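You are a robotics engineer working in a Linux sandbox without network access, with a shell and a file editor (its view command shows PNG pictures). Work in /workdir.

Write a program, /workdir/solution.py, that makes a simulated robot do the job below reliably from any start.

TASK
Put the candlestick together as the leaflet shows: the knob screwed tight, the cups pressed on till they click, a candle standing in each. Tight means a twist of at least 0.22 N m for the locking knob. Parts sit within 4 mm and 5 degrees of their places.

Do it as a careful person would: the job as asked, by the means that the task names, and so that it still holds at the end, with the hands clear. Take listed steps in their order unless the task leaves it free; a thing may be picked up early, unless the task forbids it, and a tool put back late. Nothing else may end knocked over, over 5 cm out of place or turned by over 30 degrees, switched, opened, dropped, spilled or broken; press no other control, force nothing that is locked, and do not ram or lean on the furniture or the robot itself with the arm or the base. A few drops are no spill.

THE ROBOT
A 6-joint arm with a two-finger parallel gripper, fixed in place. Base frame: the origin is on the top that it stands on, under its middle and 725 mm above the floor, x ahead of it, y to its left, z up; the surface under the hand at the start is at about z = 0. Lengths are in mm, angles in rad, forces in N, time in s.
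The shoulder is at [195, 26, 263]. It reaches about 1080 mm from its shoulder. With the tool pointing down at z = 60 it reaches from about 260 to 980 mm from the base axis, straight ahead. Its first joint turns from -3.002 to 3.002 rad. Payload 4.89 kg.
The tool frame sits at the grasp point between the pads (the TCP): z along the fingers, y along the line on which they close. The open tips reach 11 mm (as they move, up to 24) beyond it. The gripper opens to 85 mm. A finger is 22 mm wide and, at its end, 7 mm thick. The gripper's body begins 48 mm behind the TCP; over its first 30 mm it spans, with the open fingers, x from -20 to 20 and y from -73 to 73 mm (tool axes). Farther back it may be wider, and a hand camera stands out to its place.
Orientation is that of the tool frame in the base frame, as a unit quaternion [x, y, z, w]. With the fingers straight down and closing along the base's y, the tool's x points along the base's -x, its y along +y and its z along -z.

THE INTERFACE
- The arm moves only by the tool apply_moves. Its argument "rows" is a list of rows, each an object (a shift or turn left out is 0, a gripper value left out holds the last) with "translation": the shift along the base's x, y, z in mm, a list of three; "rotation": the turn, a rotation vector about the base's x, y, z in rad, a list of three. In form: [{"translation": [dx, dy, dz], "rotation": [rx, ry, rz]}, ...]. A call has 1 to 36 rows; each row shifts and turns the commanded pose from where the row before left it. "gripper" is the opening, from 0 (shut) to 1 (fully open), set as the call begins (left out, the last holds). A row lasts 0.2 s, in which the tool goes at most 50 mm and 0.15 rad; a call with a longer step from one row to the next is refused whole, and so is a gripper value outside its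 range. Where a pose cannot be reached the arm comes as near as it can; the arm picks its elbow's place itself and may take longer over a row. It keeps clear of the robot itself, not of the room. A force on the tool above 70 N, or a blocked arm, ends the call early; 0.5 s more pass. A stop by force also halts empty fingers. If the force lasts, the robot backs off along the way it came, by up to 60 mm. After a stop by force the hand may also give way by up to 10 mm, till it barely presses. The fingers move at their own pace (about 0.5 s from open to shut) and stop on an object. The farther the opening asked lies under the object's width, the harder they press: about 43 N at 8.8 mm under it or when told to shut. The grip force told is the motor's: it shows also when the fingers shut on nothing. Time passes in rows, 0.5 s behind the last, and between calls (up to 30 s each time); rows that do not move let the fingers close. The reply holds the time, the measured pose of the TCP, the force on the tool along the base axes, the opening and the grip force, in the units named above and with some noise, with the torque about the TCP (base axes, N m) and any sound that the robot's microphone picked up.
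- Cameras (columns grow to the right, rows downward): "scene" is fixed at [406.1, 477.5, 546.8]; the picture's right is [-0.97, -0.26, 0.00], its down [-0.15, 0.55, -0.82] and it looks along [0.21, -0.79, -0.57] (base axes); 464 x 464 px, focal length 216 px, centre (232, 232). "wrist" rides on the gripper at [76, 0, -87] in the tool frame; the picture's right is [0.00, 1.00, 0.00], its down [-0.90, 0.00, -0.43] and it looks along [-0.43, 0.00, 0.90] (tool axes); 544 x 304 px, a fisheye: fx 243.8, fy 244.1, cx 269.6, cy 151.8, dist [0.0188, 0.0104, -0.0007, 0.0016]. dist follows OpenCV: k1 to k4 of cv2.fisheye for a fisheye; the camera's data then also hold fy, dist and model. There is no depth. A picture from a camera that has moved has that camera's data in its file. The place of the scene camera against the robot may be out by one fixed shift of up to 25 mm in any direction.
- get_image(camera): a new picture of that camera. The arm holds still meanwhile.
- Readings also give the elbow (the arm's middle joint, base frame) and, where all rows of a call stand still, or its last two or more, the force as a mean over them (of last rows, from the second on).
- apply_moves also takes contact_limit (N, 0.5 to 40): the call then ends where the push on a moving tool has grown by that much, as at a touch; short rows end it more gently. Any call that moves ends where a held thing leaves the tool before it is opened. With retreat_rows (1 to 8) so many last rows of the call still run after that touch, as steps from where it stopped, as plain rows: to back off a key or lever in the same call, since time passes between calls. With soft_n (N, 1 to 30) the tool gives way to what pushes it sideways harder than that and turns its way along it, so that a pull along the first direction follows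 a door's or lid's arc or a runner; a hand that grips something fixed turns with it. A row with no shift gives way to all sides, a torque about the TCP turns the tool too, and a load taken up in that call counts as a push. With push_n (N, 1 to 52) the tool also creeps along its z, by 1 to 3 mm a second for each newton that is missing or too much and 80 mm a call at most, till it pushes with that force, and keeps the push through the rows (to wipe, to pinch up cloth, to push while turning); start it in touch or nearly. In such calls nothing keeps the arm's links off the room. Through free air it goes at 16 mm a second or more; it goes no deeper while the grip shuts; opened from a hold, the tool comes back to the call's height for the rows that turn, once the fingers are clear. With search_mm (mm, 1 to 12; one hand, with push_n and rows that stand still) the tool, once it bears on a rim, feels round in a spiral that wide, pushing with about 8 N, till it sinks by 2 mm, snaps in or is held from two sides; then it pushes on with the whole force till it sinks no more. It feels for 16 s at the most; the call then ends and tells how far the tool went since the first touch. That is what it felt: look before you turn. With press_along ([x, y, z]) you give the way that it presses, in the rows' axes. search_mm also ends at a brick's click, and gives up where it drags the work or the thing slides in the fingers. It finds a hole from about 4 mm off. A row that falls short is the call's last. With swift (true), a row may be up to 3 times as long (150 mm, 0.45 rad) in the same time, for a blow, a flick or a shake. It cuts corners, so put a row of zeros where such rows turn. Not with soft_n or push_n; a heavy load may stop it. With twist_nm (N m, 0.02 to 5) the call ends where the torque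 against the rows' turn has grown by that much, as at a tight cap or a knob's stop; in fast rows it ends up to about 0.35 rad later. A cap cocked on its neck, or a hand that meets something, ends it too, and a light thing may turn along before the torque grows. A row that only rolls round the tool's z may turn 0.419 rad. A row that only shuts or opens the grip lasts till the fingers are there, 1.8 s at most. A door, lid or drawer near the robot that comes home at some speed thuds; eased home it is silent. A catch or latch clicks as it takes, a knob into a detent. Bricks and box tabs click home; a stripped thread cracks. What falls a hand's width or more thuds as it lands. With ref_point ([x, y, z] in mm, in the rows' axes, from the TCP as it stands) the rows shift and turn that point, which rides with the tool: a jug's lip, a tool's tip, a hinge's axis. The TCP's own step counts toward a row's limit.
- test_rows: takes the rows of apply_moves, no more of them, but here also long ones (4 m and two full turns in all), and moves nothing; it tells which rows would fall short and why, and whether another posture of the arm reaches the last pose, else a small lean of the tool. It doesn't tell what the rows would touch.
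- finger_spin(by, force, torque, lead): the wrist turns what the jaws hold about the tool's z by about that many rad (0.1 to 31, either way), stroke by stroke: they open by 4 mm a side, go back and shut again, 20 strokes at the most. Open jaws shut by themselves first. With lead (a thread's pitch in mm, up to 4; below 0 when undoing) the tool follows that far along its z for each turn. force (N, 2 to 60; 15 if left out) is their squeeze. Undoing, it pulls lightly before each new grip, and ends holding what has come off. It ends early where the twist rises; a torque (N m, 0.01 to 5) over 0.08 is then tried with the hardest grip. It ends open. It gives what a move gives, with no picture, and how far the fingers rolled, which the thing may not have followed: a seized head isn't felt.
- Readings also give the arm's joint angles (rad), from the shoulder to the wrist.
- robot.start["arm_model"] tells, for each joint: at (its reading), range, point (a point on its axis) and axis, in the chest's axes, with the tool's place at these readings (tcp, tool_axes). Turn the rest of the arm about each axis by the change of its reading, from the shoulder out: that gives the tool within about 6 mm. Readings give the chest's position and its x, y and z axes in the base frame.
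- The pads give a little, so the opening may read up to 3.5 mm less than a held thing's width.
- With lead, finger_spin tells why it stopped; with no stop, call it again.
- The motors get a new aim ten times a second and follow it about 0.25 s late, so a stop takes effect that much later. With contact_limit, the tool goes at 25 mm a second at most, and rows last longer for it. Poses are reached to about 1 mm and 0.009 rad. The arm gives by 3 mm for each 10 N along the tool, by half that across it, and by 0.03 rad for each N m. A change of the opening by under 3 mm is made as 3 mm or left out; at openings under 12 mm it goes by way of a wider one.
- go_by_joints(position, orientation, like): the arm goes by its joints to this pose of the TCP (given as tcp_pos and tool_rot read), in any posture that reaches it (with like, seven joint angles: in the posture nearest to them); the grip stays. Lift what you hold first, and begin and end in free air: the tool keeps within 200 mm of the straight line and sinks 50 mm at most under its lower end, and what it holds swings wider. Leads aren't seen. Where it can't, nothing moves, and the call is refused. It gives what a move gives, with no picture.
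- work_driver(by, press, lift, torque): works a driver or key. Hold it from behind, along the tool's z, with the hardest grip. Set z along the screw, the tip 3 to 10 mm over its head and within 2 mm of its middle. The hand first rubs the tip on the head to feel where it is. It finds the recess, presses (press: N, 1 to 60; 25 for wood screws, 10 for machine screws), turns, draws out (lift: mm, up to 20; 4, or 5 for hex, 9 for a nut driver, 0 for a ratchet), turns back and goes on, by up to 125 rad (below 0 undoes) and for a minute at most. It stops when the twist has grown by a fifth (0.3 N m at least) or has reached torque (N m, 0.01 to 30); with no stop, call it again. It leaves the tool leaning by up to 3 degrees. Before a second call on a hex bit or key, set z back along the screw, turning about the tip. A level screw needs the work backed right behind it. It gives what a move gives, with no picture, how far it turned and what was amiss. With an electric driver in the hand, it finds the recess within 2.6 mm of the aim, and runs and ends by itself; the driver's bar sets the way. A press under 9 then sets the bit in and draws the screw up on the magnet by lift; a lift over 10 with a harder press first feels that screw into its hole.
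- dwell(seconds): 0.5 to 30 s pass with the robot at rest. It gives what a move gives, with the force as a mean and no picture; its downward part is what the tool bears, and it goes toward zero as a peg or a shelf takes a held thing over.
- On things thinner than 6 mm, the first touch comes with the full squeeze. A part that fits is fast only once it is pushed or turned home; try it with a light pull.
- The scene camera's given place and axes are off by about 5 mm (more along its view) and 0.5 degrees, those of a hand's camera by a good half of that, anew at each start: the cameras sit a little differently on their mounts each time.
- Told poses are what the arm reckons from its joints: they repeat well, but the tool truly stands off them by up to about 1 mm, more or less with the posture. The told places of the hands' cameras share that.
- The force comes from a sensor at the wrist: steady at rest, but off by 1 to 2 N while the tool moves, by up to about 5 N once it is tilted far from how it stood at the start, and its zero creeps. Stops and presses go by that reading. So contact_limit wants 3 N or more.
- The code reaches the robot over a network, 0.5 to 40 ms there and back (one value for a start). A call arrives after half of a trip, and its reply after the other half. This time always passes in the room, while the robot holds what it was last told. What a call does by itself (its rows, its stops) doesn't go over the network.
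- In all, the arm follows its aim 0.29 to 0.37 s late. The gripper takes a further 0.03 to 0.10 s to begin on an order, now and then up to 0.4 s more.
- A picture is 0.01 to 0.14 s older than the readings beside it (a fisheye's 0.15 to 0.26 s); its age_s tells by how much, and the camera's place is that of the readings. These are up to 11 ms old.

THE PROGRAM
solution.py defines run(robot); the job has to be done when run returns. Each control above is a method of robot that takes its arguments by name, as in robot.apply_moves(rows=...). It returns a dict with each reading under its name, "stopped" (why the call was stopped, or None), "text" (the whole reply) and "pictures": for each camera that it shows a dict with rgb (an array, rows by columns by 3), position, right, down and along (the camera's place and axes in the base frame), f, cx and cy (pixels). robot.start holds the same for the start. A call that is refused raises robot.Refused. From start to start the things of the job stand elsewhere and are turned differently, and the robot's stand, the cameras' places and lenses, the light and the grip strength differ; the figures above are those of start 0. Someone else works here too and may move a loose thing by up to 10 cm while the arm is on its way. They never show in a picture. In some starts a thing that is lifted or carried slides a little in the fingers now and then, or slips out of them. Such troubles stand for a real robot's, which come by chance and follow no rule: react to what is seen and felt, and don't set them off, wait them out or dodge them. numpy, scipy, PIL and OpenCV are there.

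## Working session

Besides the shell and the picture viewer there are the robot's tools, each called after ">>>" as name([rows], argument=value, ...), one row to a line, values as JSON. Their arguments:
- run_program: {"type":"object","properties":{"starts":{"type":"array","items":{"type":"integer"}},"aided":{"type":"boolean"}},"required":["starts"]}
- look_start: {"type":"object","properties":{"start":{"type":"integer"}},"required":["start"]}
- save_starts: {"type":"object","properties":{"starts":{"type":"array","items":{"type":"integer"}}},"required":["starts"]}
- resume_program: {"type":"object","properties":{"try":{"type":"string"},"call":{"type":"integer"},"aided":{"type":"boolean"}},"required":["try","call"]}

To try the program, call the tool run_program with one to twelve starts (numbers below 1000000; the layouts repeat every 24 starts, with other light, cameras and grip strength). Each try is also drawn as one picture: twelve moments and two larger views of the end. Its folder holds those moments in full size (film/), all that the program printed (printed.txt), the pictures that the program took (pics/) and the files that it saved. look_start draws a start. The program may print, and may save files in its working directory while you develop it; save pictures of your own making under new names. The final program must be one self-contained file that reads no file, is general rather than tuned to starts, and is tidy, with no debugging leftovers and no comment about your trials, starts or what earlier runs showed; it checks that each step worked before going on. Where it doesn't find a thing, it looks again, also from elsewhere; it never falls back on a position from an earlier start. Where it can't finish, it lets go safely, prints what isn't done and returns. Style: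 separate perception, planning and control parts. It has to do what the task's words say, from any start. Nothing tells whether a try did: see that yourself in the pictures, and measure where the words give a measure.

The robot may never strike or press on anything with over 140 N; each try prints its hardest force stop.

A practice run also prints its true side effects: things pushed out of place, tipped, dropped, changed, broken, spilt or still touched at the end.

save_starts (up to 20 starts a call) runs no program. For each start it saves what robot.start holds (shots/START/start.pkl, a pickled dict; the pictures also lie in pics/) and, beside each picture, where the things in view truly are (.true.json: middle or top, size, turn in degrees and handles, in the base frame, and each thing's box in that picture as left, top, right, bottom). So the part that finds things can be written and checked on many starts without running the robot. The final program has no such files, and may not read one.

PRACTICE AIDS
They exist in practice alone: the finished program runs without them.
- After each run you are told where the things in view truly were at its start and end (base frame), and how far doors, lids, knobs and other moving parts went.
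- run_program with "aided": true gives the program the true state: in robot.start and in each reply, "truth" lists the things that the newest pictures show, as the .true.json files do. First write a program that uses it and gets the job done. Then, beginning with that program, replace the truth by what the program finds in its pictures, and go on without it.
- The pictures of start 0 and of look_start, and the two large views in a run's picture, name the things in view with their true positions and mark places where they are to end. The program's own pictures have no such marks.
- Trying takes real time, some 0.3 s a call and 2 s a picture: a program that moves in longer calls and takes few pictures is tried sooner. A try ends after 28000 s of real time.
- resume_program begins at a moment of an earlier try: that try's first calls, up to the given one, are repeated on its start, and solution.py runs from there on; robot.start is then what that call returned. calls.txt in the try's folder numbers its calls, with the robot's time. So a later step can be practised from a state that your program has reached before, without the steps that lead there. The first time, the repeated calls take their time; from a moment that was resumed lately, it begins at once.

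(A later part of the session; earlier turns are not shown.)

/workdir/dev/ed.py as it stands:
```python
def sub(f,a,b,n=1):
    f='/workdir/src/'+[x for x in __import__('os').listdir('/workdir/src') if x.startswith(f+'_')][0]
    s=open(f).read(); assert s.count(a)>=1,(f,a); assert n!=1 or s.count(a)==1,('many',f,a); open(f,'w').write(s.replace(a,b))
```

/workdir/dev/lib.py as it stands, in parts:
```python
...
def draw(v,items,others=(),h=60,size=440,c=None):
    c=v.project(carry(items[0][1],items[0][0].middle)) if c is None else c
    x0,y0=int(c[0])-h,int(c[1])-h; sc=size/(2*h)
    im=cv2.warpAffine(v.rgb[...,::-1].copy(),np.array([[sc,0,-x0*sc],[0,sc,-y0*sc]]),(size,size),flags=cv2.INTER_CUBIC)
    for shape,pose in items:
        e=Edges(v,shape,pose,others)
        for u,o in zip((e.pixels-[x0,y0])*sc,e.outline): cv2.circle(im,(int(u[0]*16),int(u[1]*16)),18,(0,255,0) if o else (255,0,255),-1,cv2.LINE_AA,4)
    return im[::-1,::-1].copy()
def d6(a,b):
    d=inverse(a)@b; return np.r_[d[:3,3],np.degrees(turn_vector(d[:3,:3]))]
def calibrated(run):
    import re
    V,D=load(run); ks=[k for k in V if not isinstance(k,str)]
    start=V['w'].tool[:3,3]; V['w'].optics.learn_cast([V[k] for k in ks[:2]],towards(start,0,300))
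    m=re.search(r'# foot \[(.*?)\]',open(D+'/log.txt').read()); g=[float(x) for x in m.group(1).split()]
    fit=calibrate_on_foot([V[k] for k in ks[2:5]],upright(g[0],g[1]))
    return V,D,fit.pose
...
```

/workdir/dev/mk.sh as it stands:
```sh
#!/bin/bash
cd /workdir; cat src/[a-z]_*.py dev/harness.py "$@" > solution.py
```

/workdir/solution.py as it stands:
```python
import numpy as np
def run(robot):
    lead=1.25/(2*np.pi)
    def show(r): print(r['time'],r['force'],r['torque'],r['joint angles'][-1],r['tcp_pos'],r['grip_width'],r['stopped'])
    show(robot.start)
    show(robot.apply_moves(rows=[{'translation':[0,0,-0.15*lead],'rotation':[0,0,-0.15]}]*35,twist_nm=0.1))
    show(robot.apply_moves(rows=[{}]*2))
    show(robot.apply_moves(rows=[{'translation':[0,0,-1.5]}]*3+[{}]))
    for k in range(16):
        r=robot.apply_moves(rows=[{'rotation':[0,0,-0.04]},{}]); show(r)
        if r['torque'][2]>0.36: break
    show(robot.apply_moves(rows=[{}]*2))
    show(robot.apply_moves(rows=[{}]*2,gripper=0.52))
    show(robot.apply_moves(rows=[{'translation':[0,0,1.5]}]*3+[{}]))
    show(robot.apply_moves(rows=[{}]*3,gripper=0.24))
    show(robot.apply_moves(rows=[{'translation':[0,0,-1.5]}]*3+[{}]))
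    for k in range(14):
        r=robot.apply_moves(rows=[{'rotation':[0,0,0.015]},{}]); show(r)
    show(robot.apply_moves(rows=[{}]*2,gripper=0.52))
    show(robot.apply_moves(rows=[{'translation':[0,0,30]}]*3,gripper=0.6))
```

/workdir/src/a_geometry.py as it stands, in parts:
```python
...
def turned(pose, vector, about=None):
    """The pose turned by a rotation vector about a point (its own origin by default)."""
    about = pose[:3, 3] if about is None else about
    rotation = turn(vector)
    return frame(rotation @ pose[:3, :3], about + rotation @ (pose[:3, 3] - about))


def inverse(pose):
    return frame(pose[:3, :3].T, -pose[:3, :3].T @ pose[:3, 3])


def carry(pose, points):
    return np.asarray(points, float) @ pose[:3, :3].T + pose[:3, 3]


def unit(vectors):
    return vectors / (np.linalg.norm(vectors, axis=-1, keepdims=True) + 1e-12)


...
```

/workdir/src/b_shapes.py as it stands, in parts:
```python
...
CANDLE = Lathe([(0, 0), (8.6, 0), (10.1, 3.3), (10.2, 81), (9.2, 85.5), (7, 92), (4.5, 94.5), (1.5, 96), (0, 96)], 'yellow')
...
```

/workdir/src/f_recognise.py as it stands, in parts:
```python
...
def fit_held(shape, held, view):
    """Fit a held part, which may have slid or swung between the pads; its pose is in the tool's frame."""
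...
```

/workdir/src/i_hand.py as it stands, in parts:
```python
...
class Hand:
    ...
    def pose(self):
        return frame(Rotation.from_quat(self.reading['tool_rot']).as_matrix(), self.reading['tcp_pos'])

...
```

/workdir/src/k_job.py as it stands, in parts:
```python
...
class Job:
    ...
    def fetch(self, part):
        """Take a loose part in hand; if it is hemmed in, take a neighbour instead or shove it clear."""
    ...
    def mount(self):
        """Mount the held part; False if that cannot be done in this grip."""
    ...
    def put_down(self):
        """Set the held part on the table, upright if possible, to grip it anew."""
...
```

```bash
cd /workdir/dev; cat > e3.py <<'E'
from ed import sub
sub('k','''            self.fetch(loose[0])
        if hand.held and (self.setbacks % 3 == 2 or not self.mount()):
''','''            self.fetch(loose[0])
        elif self.setbacks % 3 == 2:
            self.put_down()
        if hand.held and not self.mount():
''')
E
python3 e3.py; cat ../src/f_recognise.py; cat ../src/d_camera.py
```

```text
# ======================================================================================
# Perception: telling where the parts are
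# ======================================================================================

SURE = 0.55       # the quality of a fit that can be trusted
LIKELY = 0.35     # ... and of one that is better than no measurement


def nearest_views(views, point, solids, count=3):
    seeing = [view for view in views if view.sees(point[None], solids)[0]]
    return sorted(seeing, key=lambda view: norm(view.eye - point))[:count]


def overlap(first, second):
    """The share of the first solid that lies within the second."""
    points = carry(inverse(second[1]) @ first[1], first[0].filling(6))
    return float(np.mean(second[0].distance(points) < 1))


def levelled(shape, pose):
    """The same pose of a round shape, turned about its axis so that its x lies level."""
    if shape.period:
        return pose
    axis = pose[:3, 2]
    across = unit(np.cross(axis, UP)) if 0.05 < tilt_of(pose) < 3.09 else unit(EX - axis * axis[0])
    return frame(np.c_[across, np.cross(axis, across), axis], pose[:3, 3])


def either_way_up(shape, fit, fit_from, margin):
    """This fit or, if it is better by a margin, the fit of a candle turned end for end."""
    if shape is not CANDLE:
        return fit
    other = fit_from(turned(fit.pose, np.pi * fit.pose[:3, 0], carry(fit.pose, shape.middle)))
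    return other if other.quality > fit.quality + margin else fit


def colour_evidence(shape, view, others):
    """For each pixel: from -0.5 to 0.5 as it has the shape's colour; 0 where that tells nothing."""
    seen = view.field()
    view.cover(seen, [solid for solid in others if solid[0].colour == shape.colour])
    return seen * (ramp(view.colour(shape.colour), 0.1, 0.6) - 0.5)


def colour_heap(shape, near, views, others):
    """The middle of the space round a point that has the shape's colour in the views, or None."""
    steps = np.arange(-130, 131, 4.0)
    grid = np.stack(np.meshgrid(near[0] + steps, near[1] + steps, np.arange(3, near[2] + 70, 4.0)), axis=-1)
    votes = np.array([sample(colour_evidence(shape, view, others), view.project(grid)) for view in views])
    filled = (votes.sum(0) > 0.7) & (votes.min(0) > -0.3)
    density = gaussian_filter(filled.astype(float), shape.reach / 10) * (1 - np.linalg.norm(grid - near, axis=-1) / 400)
    heap = filled & (np.linalg.norm(grid - grid.reshape(-1, 3)[density.argmax()], axis=-1) < 1.3 * shape.reach)
    return grid[heap].mean(0) if heap.sum() > 20 else None


def rank_silhouettes(shape, stances, shifts, views, others):
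    """The stances, each moved by the shift at which it covers most of its colour and least else; best first."""
    points = shape.filling(round(shape.reach / 18, 1))
    points = points[points[:, 2] > shape.bare]
    evidence = [cv2.copyMakeBorder(colour_evidence(shape, view, others), *[200] * 4, 0) for view in views]
    ranked = []
    for stance in stances:
        scores, middle = -1e6 * (shape.underside(stance) + shifts[:, 2] < -8), carry(stance, shape.middle)
        for view, image in zip(views, evidence):
            pixels = np.clip(view.project(carry(stance, points)) + 200.5, 50, np.array(image.shape[::-1]) - 50).astype(int)
            low, high = pixels.min(0), pixels.max(0) + 1
            mask = np.zeros((high - low)[::-1], np.float32)
            mask[pixels[:, 1] - low[1], pixels[:, 0] - low[0]] = 1
            mask = cv2.morphologyEx(mask, cv2.MORPH_CLOSE, np.ones((3, 3)))
            table = cv2.matchTemplate(image[low[1] - 48:high[1] + 48, low[0] - 48:high[0] + 48], mask, cv2.TM_CCORR)
            scores += sample(table, view.project(middle + shifts) - view.project(middle) + 48)
        ranked.append((scores.max(), shifted(stance, shifts[scores.argmax()])))
    return [pose for _, pose in sorted(ranked, key=lambda pair: -pair[0])]


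def fit_resting(kind, pose, views, others, windows=(10, 6, 4, 2.5)):
    """Fit a part that rests about as given; an upright one may be on the table or in its holder."""
    shape, standing = kind.shape, tilt_of(pose) < 0.3
    doubt = [6, 6, 0.3, 0, 0, 0.1 if shape.period or not standing else 0.0]
    rises = [height - shape.underside(pose) for height in {0.0, kind.raised}]
    rises = rises if standing and shape.underside(pose) < 20 else [0.0]
    fits = [(best_fit(shape, [shifted(pose, rise * UP)], views, doubt, others, windows), rise) for rise in rises]
    return max(fits, key=lambda pair: pair[0].quality + 0.1 * (abs(pair[1]) < 3))[0]


def fit_anyhow(kind, pose, views, others):
    """Fit a part that lies in any way near this pose, from views of several sides."""
    shape, middle = kind.shape, carry(pose, kind.shape.middle)

    def ranked(stances, sideways, upward):
        return rank_silhouettes(shape, stances, np.array(list(product(sideways, sideways, upward)), float), views, others)

    def polished(guesses):
        return best_fit(shape, guesses, views, [4, 4, 3, 0.15, 0.15, 0.15], others, (6, 4, 2.5))

    tilts = (0.0, *kind.rests) if shape.period else deg(np.arange(0, 181, 15))
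    height = shape.underside(pose) - 8 if shape.underside(pose) > 45 else 0.0
    stances = [resting(shape, middle, yaw, tilt, height) for tilt in tilts
               for yaw in np.linspace(0, 2 * np.pi, 36 if shape.period else int(24 * np.sin(tilt)) + 1, False)]
    fit = polished([pose] + ranked(stances, range(-20, 21, 2), range(0, 31, 3))[:8])
    heap = colour_heap(shape, middle, views, others) if fit.quality < SURE + 0.1 else None
    if heap is not None:
        rotations = Rotation.random(2000 if shape.period else 250, 0).as_matrix()
        stances = [frame(rotation, heap - rotation @ shape.middle) for rotation in rotations]
        stances = [turned(stance, deg(vector), carry(stance, shape.middle))
                   for stance in ranked(stances, range(-24, 25, 4), range(-24, 25, 4))[:12]
                   for vector in product((-9, 0, 9), repeat=3)]
        fit = best_of([fit, polished(ranked(stances, range(-8, 9, 2), range(-8, 9, 2))[:16])])
    return either_way_up(shape, fit, lambda guess: polished([guess]), 0.0)


def spot_parts(chart, kind, count, ruled_out, fallen):
    """The likeliest places of up to so many parts of a kind; with fallen, lying ones are looked for too."""
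    shape, found = kind.shape, []
    stances = [(0.0, kind.raised * (kind is not CUPS))] + [(tilt, 0.0) for tilt in kind.rests if fallen and shape.reach > 40]
    for tilt, height in stances:
        spots = [(score, pose, carry(pose, shape.middle)) for score, pose in chart.spot(shape, tilt, height)]
        spots = [spot for spot in spots if norm((spot[2] - SHOULDER)[:2]) < 1100 and not ruled_out(spot[2])]
        for score, pose, middle in spots[:count + 3]:
            views = nearest_views(chart.views, middle, chart.blocking)
            if views:
                guesses = [pose, turned(pose, np.pi * UP, middle)] if shape.period or tilt else [pose]
                fit = best_of(fit_resting(kind, guess, views, chart.blocking, (5, 3, 2)) for guess in guesses)
                found.append((score * (fit.quality + 0.1), Part(kind, levelled(shape, fit.pose), fit.quality > SURE)))
    parts = []
    for merit, part in sorted(found, key=lambda pair: (not pair[1].sure, -pair[0])):
        if merit > 0.08 and all(overlap(part.solid, other.solid) < 0.04 for other in parts):
            parts.append(part)
    note('spot', kind.name, [(round(m, 2), p.middle.round().tolist(), p.sure) for m, p in sorted(found, key=lambda pair: -pair[0])][:count + 2])  #DEV
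    return parts[:count]


def spot_near(chart, shape, points, reach, least):
    """The best pose of a fixture that stands within reach of one of the points, or None."""
    for _, pose in chart.spot(shape, least=least):
        if any(norm((pose[:3, 3] - point)[:2]) < reach for point in points):
            return pose
    return None


def fit_held(shape, held, view):
    """Fit a held part, which may have slid or swung between the pads; its pose is in the tool's frame."""
    pads = 6.0 * UP
    options = dict(axes=view.tool[:3, :3], pivot=carry(inverse(held), pads))

    def fit_among(swings, slides_across, slides_out, looseness=0.04):
        guesses = [view.tool @ shifted(turned(held, deg(swing) * EY, pads), x * EX + z * UP)
                   for swing, x, z in product(swings, slides_across, slides_out)]
        return best_fit(shape, guesses, [view], [1.5, 0.4, 1.5, 0.004, looseness, 0.004], windows=(7, 4, 2.5, 1.5), **options)

    fit = fit_among((0, -7, 7), (0,), (0,))
    if fit.quality < 0.85:
        wider = fit_among(range(-45, 46, 9), (0, -5, 5), (0, 6, 12, 18))
        fit = wider if wider.quality > fit.quality + 0.04 else fit
    if angle_between(fit.pose[:3, 2], (view.tool @ held)[:3, 2]) < deg(3.2):
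        steady = fit_among((0,), (0,), (0,), 0.004)
        fit = steady if steady.quality > fit.quality - 0.15 else fit
    return Fit(inverse(view.tool) @ fit.pose, fit.quality)


def fit_in_place(shape, pose, views, others):
    """Fit the foot or a mounted part, which should be very near this pose."""
    doubt = [2, 2, 0.1, 0, 0, 0.03] if shape is FOOT else [2, 2, 0.5, 0.015, 0.015, 0.03 * bool(shape.period)]

    def fit_from(guess):
        return best_of(best_fit(shape, [guess], views, doubt, others, windows) for windows in ((4, 2.5), (10, 6, 4, 2.5)))

    return either_way_up(shape, fit_from(pose), fit_from, 0.05)


def fit_foot(views, guess, others):
    """Fit the foot near a guess, in whichever way it is turned."""
    plate = fit_shape(FOOT.plate, guess, views, [10, 10, 0.1, 0, 0, 0], [(post(40, FOOT_TOP), guess)], (14, 8, 5, 3))
    guesses = [turned(plate.pose, deg(yaw) * UP) for yaw in range(-45, 45, 9)]
    return best_fit(FOOT, guesses, views, [2, 2, 0.1, 0, 0, 0.1], others, (6, 4, 3))


def sits_at(shape, pose, seat):
    """Whether a part is down in a seat and straight; the seat's place is less certain than its height."""
    askew = norm(turn_vector(pose[:3, :3] @ seat[:3, :3].T)) if shape.period else tilt_of(pose)
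    offset = carry(pose, shape.middle) - carry(seat, shape.middle)
    return norm(offset[:2]) < 8 and abs(offset[2]) < 4 and askew < deg(5)


# ======================================================================================
# Perception: pictures, and fitting shapes to them
# ======================================================================================

CAMERA_AT = np.array([76.3, 0.0, -86.3])
CAMERA_PITCH = deg(25.5)
CAMERA_MOUNT = frame(turn(-CAMERA_PITCH * EY) @ turn(np.pi / 2 * UP), CAMERA_AT)
MOUNT_DOUBT = np.array([3.0, 3.0, 5.0, 0.008, 0.008, 0.008])


def sample(image, pixels):
    """Image values at (column, row) positions of any leading shape."""
    pixels = np.asarray(pixels, np.float32)
    flat = pixels.reshape(-1, 2)
    padded = np.vstack([flat, np.zeros((-len(flat) % 512 + 512, 2), np.float32)]).reshape(-1, 512, 2)
    values = cv2.remap(image, padded, None, cv2.INTER_LINEAR, borderMode=cv2.BORDER_REPLICATE)
    return values.reshape(-1, *image.shape[2:])[:len(flat)].reshape(*pixels.shape[:-1], *image.shape[2:])


def ramp(values, low, high):
    return np.clip((values - low) / (high - low), 0, 1)


def tones_of(image):
    """Red over green, green over blue, and green, as logarithms."""
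    red, green, blue = np.moveaxis(np.log(image + 4), -1, 0)
    return np.stack([red - green, green - blue, green], axis=-1)


def colour_maps(tones):
    """How much each pixel looks like each material, from its tones against the table's hue."""
    a, b, light = np.moveaxis(tones, -1, 0)
    table = ramp(np.hypot(a - 0.01, 0.7 * (b - 0.01)), 0.075, 0.045)
    light = light - np.median(light[table > 0.5] if table.sum() > 500 else light)
    blue = ramp(-a - b, 0.36, 0.58) * ramp(-b, 0.15, 0.25) * ramp(light, 0.25, 0.0)
    red = ramp(a - np.abs(b), 0.2, 0.4)
    yellow = ramp(b - 0.8 * a, 0.14, 0.3) * ramp(b, 0.1, 0.2)
    wood = ramp(a, 0.07, 0.13) * (1 - yellow) * (1 - red)
    grey = ramp(-a - b, 0.55, 0.35)
    return {'table': table * ramp(light, -1.2, -0.8), 'blue': blue, 'red': red, 'yellow': yellow, 'wood': wood,
            'rack': np.maximum(wood, blue), 'teal': ramp(-a - np.abs(b), 0.15, 0.3),
            'black': grey * ramp(-a - b, 0.08, 0.15) * ramp(light, -0.3, -0.5),
            'paper': grey * ramp(-a - b, 0.04, 0.09) * ramp(light, -0.3, -0.05)}


class Optics:
    """What has been learnt about one camera: its mounting error and the table's hue in it."""

    def __init__(self):
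        self.error = np.eye(4)
        self.cast = np.zeros(3, np.float32)

    def learn_cast(self, views, centre):
        """Take the commonest hue on the table round this point as the table's."""
        points = np.array([(centre[0] + x, centre[1] + y, 0.0) for x, y in product(range(-240, 241, 12), repeat=2)])
        hues = np.vstack([tones_of(sample(view.smooth, view.project(points[view.sees(points)])))[:, :2]
                          for view in views])
        company = (np.linalg.norm(hues[::4, None] - hues[::4], axis=2) < 0.03).sum(1)
        common = hues[::4][company.argmax()]
        self.cast[:2] = np.median(hues[np.linalg.norm(hues - common, axis=1) < 0.05], axis=0)


class View:
    """One picture with its camera; a wrist picture also knows the tool's pose and opening."""

    def __init__(self, picture, optics, width=None):
        self.optics = optics
        self.rgb = np.asarray(picture['rgb'])
        axes = np.array([picture['right'], picture['down'], picture['along']], float).T
        self.told = frame(Rotation.from_matrix(axes).as_matrix(), picture['position'])
        self.focal = np.array([picture['f'], picture.get('fy', picture['f'])], float)
        self.centre = np.array([picture['cx'], picture['cy']], float)
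        self.fisheye = picture.get('model') == 'fisheye'
        self.distortion = np.r_[np.asarray(picture.get('dist', np.zeros(4)))[3::-1], 1.0]
        self.smooth = cv2.GaussianBlur(self.rgb.astype(np.float32), (0, 0), 0.7)
        self.tool = self.told @ inverse(CAMERA_MOUNT)
        self.own_parts = [] if width is None else [(hand_shape(round(width)), self.tool)]
        self._colours = None

    @property
    def pose(self):
        return self.told @ self.optics.error

    @property
    def eye(self):
        return self.pose[:3, 3]

    def lens(self, local):
        """Pixels of points that are given in the camera's axes."""
        radius = np.hypot(local[..., 0], local[..., 1]) + 1e-9
        angle = np.arctan2(radius, local[..., 2])
        if self.fisheye:
            angle = np.minimum(angle, 1.7)
            bent = angle * np.polyval(self.distortion, angle ** 2)
        else:
            bent = np.tan(np.minimum(angle, 1.5))
        return local[..., :2] * (bent / radius)[..., None] * self.focal + self.centre

    def project(self, points):
        return self.lens(carry(inverse(self.pose), points))

    def in_frame(self, pixels, margin=3):
        rows, columns = self.rgb.shape[:2]
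        inside = (pixels > margin).all(-1) & (pixels < [columns - 1 - margin, rows - 1 - margin]).all(-1)
        if self.fisheye:
            inside &= np.linalg.norm(pixels - self.centre, axis=-1) < columns / 2 - 6
        return inside

    def hidden(self, points, solids):
        """Which points have the hand or one of the (shape, pose) solids in front of them."""
        hidden = np.zeros(len(points), bool)
        rays, ranges = unit(self.eye - points), np.linalg.norm(self.eye - points, axis=1)
        for shape, pose in self.own_parts + list(solids):
            offset = carry(pose, shape.middle) - points
            nearest = (offset * rays).sum(1)
            near = np.flatnonzero((np.linalg.norm(offset - nearest[:, None] * rays, axis=1) < shape.reach) & ~hidden)
            steps = nearest[near, None] + np.arange(-shape.reach, shape.reach, max(1.2, shape.reach ** 2 / 12000))
            ray, step = np.nonzero((steps > 0.8) & (steps < ranges[near, None] - 20))
            if len(ray):
                probes = points[near[ray]] + steps[ray, step, None] * rays[near[ray]]
                hidden[near[ray[shape.holds(carry(inverse(pose), probes))]]] = True
        return hidden

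    def sees(self, points, solids=()):
        seen = self.in_frame(self.project(points))
        seen[seen] = ~self.hidden(points[seen], solids)
        return seen

    def cover(self, mask, solids):
        """Clear the pixels that the solids take up in a mask of the picture's size."""
        for shape, pose in solids:
            spacing = max(3, round(shape.reach / 25))
            points = carry(pose, shape.filling(spacing))
            pixels = self.project(points)
            radii = 1 + 0.75 * spacing * self.focal[0] / np.maximum(np.linalg.norm(points - self.eye, axis=1), 30)
            near = (np.abs(pixels - self.centre) < self.centre + 20).all(1)
            for pixel, radius in zip(np.round(pixels[near]).astype(int).tolist(), radii[near].round().astype(int).tolist()):
                cv2.circle(mask, pixel, radius, 0, -1)

    def field(self):
        """A mask of the pixels that show the room."""
        mask = self.in_frame(np.dstack(np.indices(self.rgb.shape[:2])[::-1])).astype(np.float32)
        self.cover(mask, self.own_parts)
        return mask

    def colour(self, name):
        if self._colours is None:
            self._colours = colour_maps(tones_of(self.smooth) - self.optics.cast)
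        return self._colours[name]


class Edges:
    """The edge samples of a shape that one view can see."""

    def __init__(self, view, shape, pose, others=()):
        rows = shape.edges(carry(inverse(pose), view.eye))
        points = carry(pose, rows[:, :3])
        pixels = view.project(points)
        tangents = view.project(points + rows[:, 3:6] @ pose[:3, :3].T) - pixels
        scale = view.focal[0] / np.linalg.norm(points - view.eye, axis=1)
        keep = view.in_frame(pixels) & (np.linalg.norm(tangents, axis=1) > 0.25 * scale) & (points[:, 2] > -3)
        keep[keep] = ~view.hidden(points[keep], [(shape, pose), *others])
        self.view, self.colour, self.local, self.pixels = view, shape.colour, rows[keep, :3], pixels[keep]
        self.normals = unit(tangents[keep]) @ np.array([[0.0, 1.0], [-1.0, 0.0]])
        outward = view.project(points[keep] + rows[keep, 6:] @ pose[:3, :3].T) - self.pixels
        self.outline = rows[keep, 6:].any(1)
        self.normals[(outward * self.normals).sum(1) < 0] *= -1

    def find(self, window):
        """Look across each sample for a colour step; sets targets and found."""
        offsets = np.arange(-window - 1, window + 1.01, 0.25)
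        across = self.pixels[:, None] + offsets[:, None] * self.normals[:, None]
        along = self.normals[:, None, ::-1] * [1, -1]
        profile = sum(sample(self.view.smooth, across + k * along) for k in (-1, 0, 1)) / 3
        step = np.linalg.norm(profile[:, 4:] - profile[:, :-4], axis=2)
        offsets, before, here, after = offsets[3:-3], step[:, :-2], step[:, 1:-1], step[:, 2:]
        merit = np.where((here >= before) & (here > after), here * np.exp(-0.5 * (offsets / window) ** 2), 0)
        inner, outer = (sample(self.view.colour(self.colour), across[:, 3:-3] + k * self.normals[:, None]) for k in (-2, 2))
        ending = self.outline[:, None] * np.maximum(inner - outer, 0) * (window > 2.5)
        best = np.arange(len(merit)), (merit * (1 + 3 * ending)).argmax(1)
        curve = np.minimum(before[best] - 2 * here[best] + after[best], -1e-6)
        self.offsets = offsets[best[1]] + np.clip(0.125 * (before[best] - after[best]) / curve, -0.2, 0.2)
        self.targets = self.pixels + self.offsets[:, None] * self.normals
        self.strength = np.clip((merit[best] - 2.5) / 9, 0, 1)
        return self

    def tints(self):
        """How much the picture has the shape's colour just inside its outline."""
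        return sample(self.view.colour(self.colour), (self.pixels - 1.8 * self.normals)[self.outline])

    def linearise(self, pose, pivot):
        """Misses in pixels, and their rates by a (shift, turn) of the shape and of the camera."""
        camera = self.view.pose
        points = carry(pose, self.local)
        local = carry(inverse(camera), points)
        pixels = self.view.lens(local)
        rate = np.stack([((self.view.lens(local + 0.01 * e) - pixels) * self.normals).sum(1) / 0.01
                         for e in np.eye(3)], axis=1)
        world = rate @ camera[:3, :3].T
        misses = ((self.targets - pixels) * self.normals).sum(1)
        return misses, np.c_[world, np.cross(points - pivot, world)], -np.c_[rate, np.cross(local, rate)]


@dataclass
class Fit:
    pose: np.ndarray
    quality: float    # the share of edge samples that lie on an edge, lessened where the colour is wrong


def best_of(fits):
    return max(fits, key=lambda fit: fit.quality)


def fit_shape(shape, pose, views, doubt, others=(), windows=(4, 2.5, 1.5, 1.5), axes=None,
              pivot=None, calibrate=False):
    """Fit a shape's pose to the edges in the views.

    doubt gives the prior spread of the shift along and the turn about the given axes (the
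    base's by default) at the pivot.  With calibrate, the camera's mounting is fitted too.
    """
    basis = np.kron(np.eye(2), np.eye(3) if axes is None else axes)
    pivot = shape.middle if pivot is None else pivot
    spread = np.r_[doubt, MOUNT_DOUBT if calibrate else np.zeros(6)] + 1e-6
    optics = views[0].optics
    total = np.r_[np.zeros(6), optics.error[:3, 3], turn_vector(optics.error[:3, :3])] * calibrate
    for window in windows:
        edges = [Edges(view, shape, pose, others).find(window) for view in views]
        strength = np.concatenate([e.strength for e in edges])
        if len(strength) < 8:
            return Fit(pose, 0.0)
        for scale in (window / 2, window / 4, window / 4, window / 5):
            about = carry(pose, pivot)
            misses, by_shape, by_camera = map(np.concatenate, zip(*(e.linearise(pose, about) for e in edges)))
            rates = np.c_[by_shape @ basis, by_camera] * spread
            weights = strength / (1 + (misses / scale) ** 2) / 0.7 ** 2
            step = spread * np.linalg.solve(rates.T @ (rates * weights[:, None]) + np.eye(12),
                                            rates.T @ (weights * misses) - total / spread)
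            total += step
            move = basis @ step[:6]
            pose = shifted(turned(pose, move[3:], about), move[:3])
            if calibrate:
                optics.error = optics.error @ frame(turn(step[9:]), step[6:9])
    share = np.sum((np.abs(misses) < 0.8) & (strength > 0.1)) / (len(misses) + 4)
    tints = np.concatenate([e.tints() for e in edges])
    return Fit(pose, float(share * ramp(tints.sum() / (len(tints) + 1), 0.05, 0.35)))


def best_fit(shape, guesses, views, doubt, others=(), windows=(8, 5, 3, 2), **options):
    """Try each guess, and polish those that come out best."""
    fits = sorted((fit_shape(shape, guess, views, doubt, others, windows, **options) for guess in guesses),
                  key=lambda fit: -fit.quality)
    return best_of(fit_shape(shape, fit.pose, views, doubt, others, (2.5, 1.5, 1.5), **options) for fit in fits[:3])


def calibrate_on_foot(views, guess):
    """Fit the hand camera's mounting, and the foot's pose, to views of the foot from several sides."""
    plate = fit_shape(FOOT.plate, guess, views, [10, 10, 0.3, 0, 0, 0], [(post(40, FOOT_TOP), guess)],
                      (20, 14, 8, 5, 3, 2), calibrate=True)
    guesses = [turned(plate.pose, deg(yaw) * UP) for yaw in range(0, 90, 9)]
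    rough = best_fit(FOOT, guesses, views, [2, 2, 0.1, 0, 0, 0.1], windows=(6, 4, 3))
    return fit_shape(FOOT, rough.pose, views, [3, 3, 0.3, 0, 0, 0.1], windows=(6, 4, 3, 2, 1.5, 1.5), calibrate=True)
```

```bash
cd /workdir/dev; cat > t41.py <<'E'
from lib import *
V,D,foot=calibrated('032_start346')
g=[g for g in CANDLES.grips if g.family==(0,20,-30,None,19.8)][0]
held=inverse(g.pose); ims=[]
for k in (311,314,317,330,333,336):
    v=V[k]; f=fit_held(CANDLE,held,v)
    fl=fit_held(CANDLE,turned(f.pose,np.pi*f.pose[:3,0],carry(f.pose,CANDLE.middle)),v)
    print(k,round(f.quality,2),d6(held,f.pose),round(fl.quality,2))
    ims.append(draw(v,[(CANDLE,v.tool@f.pose)],h=110,size=440))
    ims.append(draw(v,[(CANDLE,v.tool@fl.pose)],h=110,size=440))
cv2.imwrite('/workdir/view/a.png',np.vstack([np.hstack(ims[i:i+4]) for i in (0,4,8)]))
E
python3 t41.py; grep -n "CANDLE =" -A6 ../src/b_shapes.py
```

```text
311 0.56 [-0.52 -0.04  0.2  -0.03  0.02 -0.  ] 0.58
314 0.78 [-0.07  0.05 -0.88  0.03 -0.15  0.  ] 0.51
317 0.78 [-0.18  0.04 -0.4   0.04 -0.11  0.  ] 0.57
330 0.59 [-10.61   0.15  -0.17  -0.01   6.73   0.  ] 0.53
333 0.67 [-0.85  0.06  0.26  0.07 -0.   -0.  ] 0.54
336 0.67 [-1.14  0.05  0.72  0.05  0.06 -0.  ] 0.61
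267:CANDLE = Lathe([(0, 0), (8.6, 0), (10.1, 3.3), (10.2, 81), (9.2, 85.5), (7, 92), (4.5, 94.5), (1.5, 96), (0, 96)], 'yellow')
268-
269-ARM_RACK, CANDLE_RACK, CUP_RACK = block(120, 165, 22, 'rack'), block(200, 60, 28, 'wood'), block(220, 54, 14, 'wood')
270-MUG = post(55, 110, 'teal')
271-LEAFLET = Union([(Slab([(-98, 0), (-80, 0), (70, 265), (52, 265)], 420), np.eye(4)),       # the sheet faces -x
272-                 (Slab([(-98, 0), (100, 0), (100, 265), (52, 265)], 340), np.eye(4))])
273-WALL = Slab([(170, 0), (400, 0), (400, 1200), (170, 1200)], 900)        # in the leaflet's frame
```

View /workdir/view/a.png

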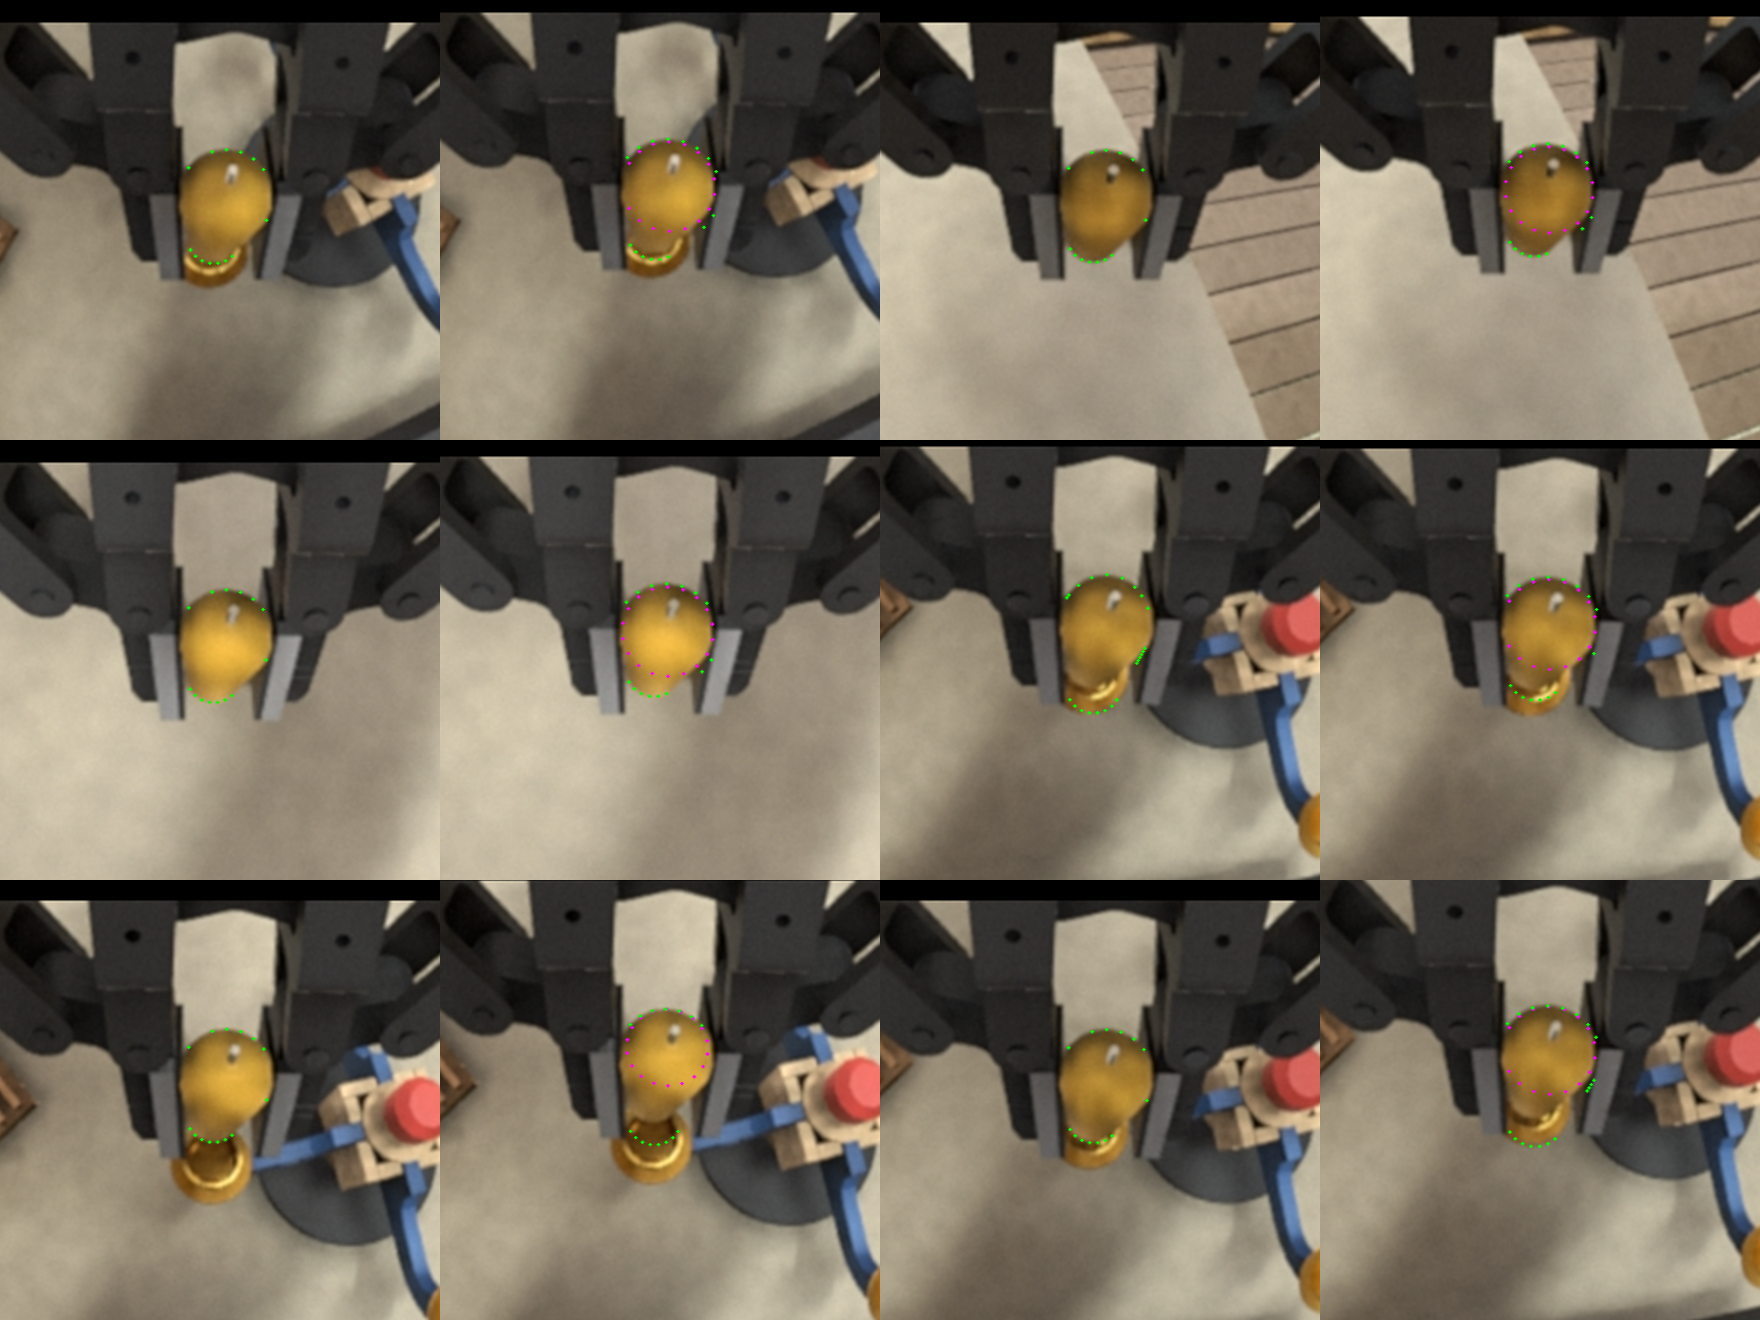

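```bash
cd /workdir/dev; cat > e4.py <<'E'
from ed import sub
sub('k','''        if fit.quality < 0.8:
            fit = either_way_up''','''        end_on = abs(unit(CAMERA_AT - held.middle) @ held.pose[:3, 2]) > 0.9
        if fit.quality < 0.8 and not end_on:
            fit = either_way_up''')
E
python3 e4.py; ./mk.sh; cd ..; python3 -c "import solution"
```

```text
(no output)
```

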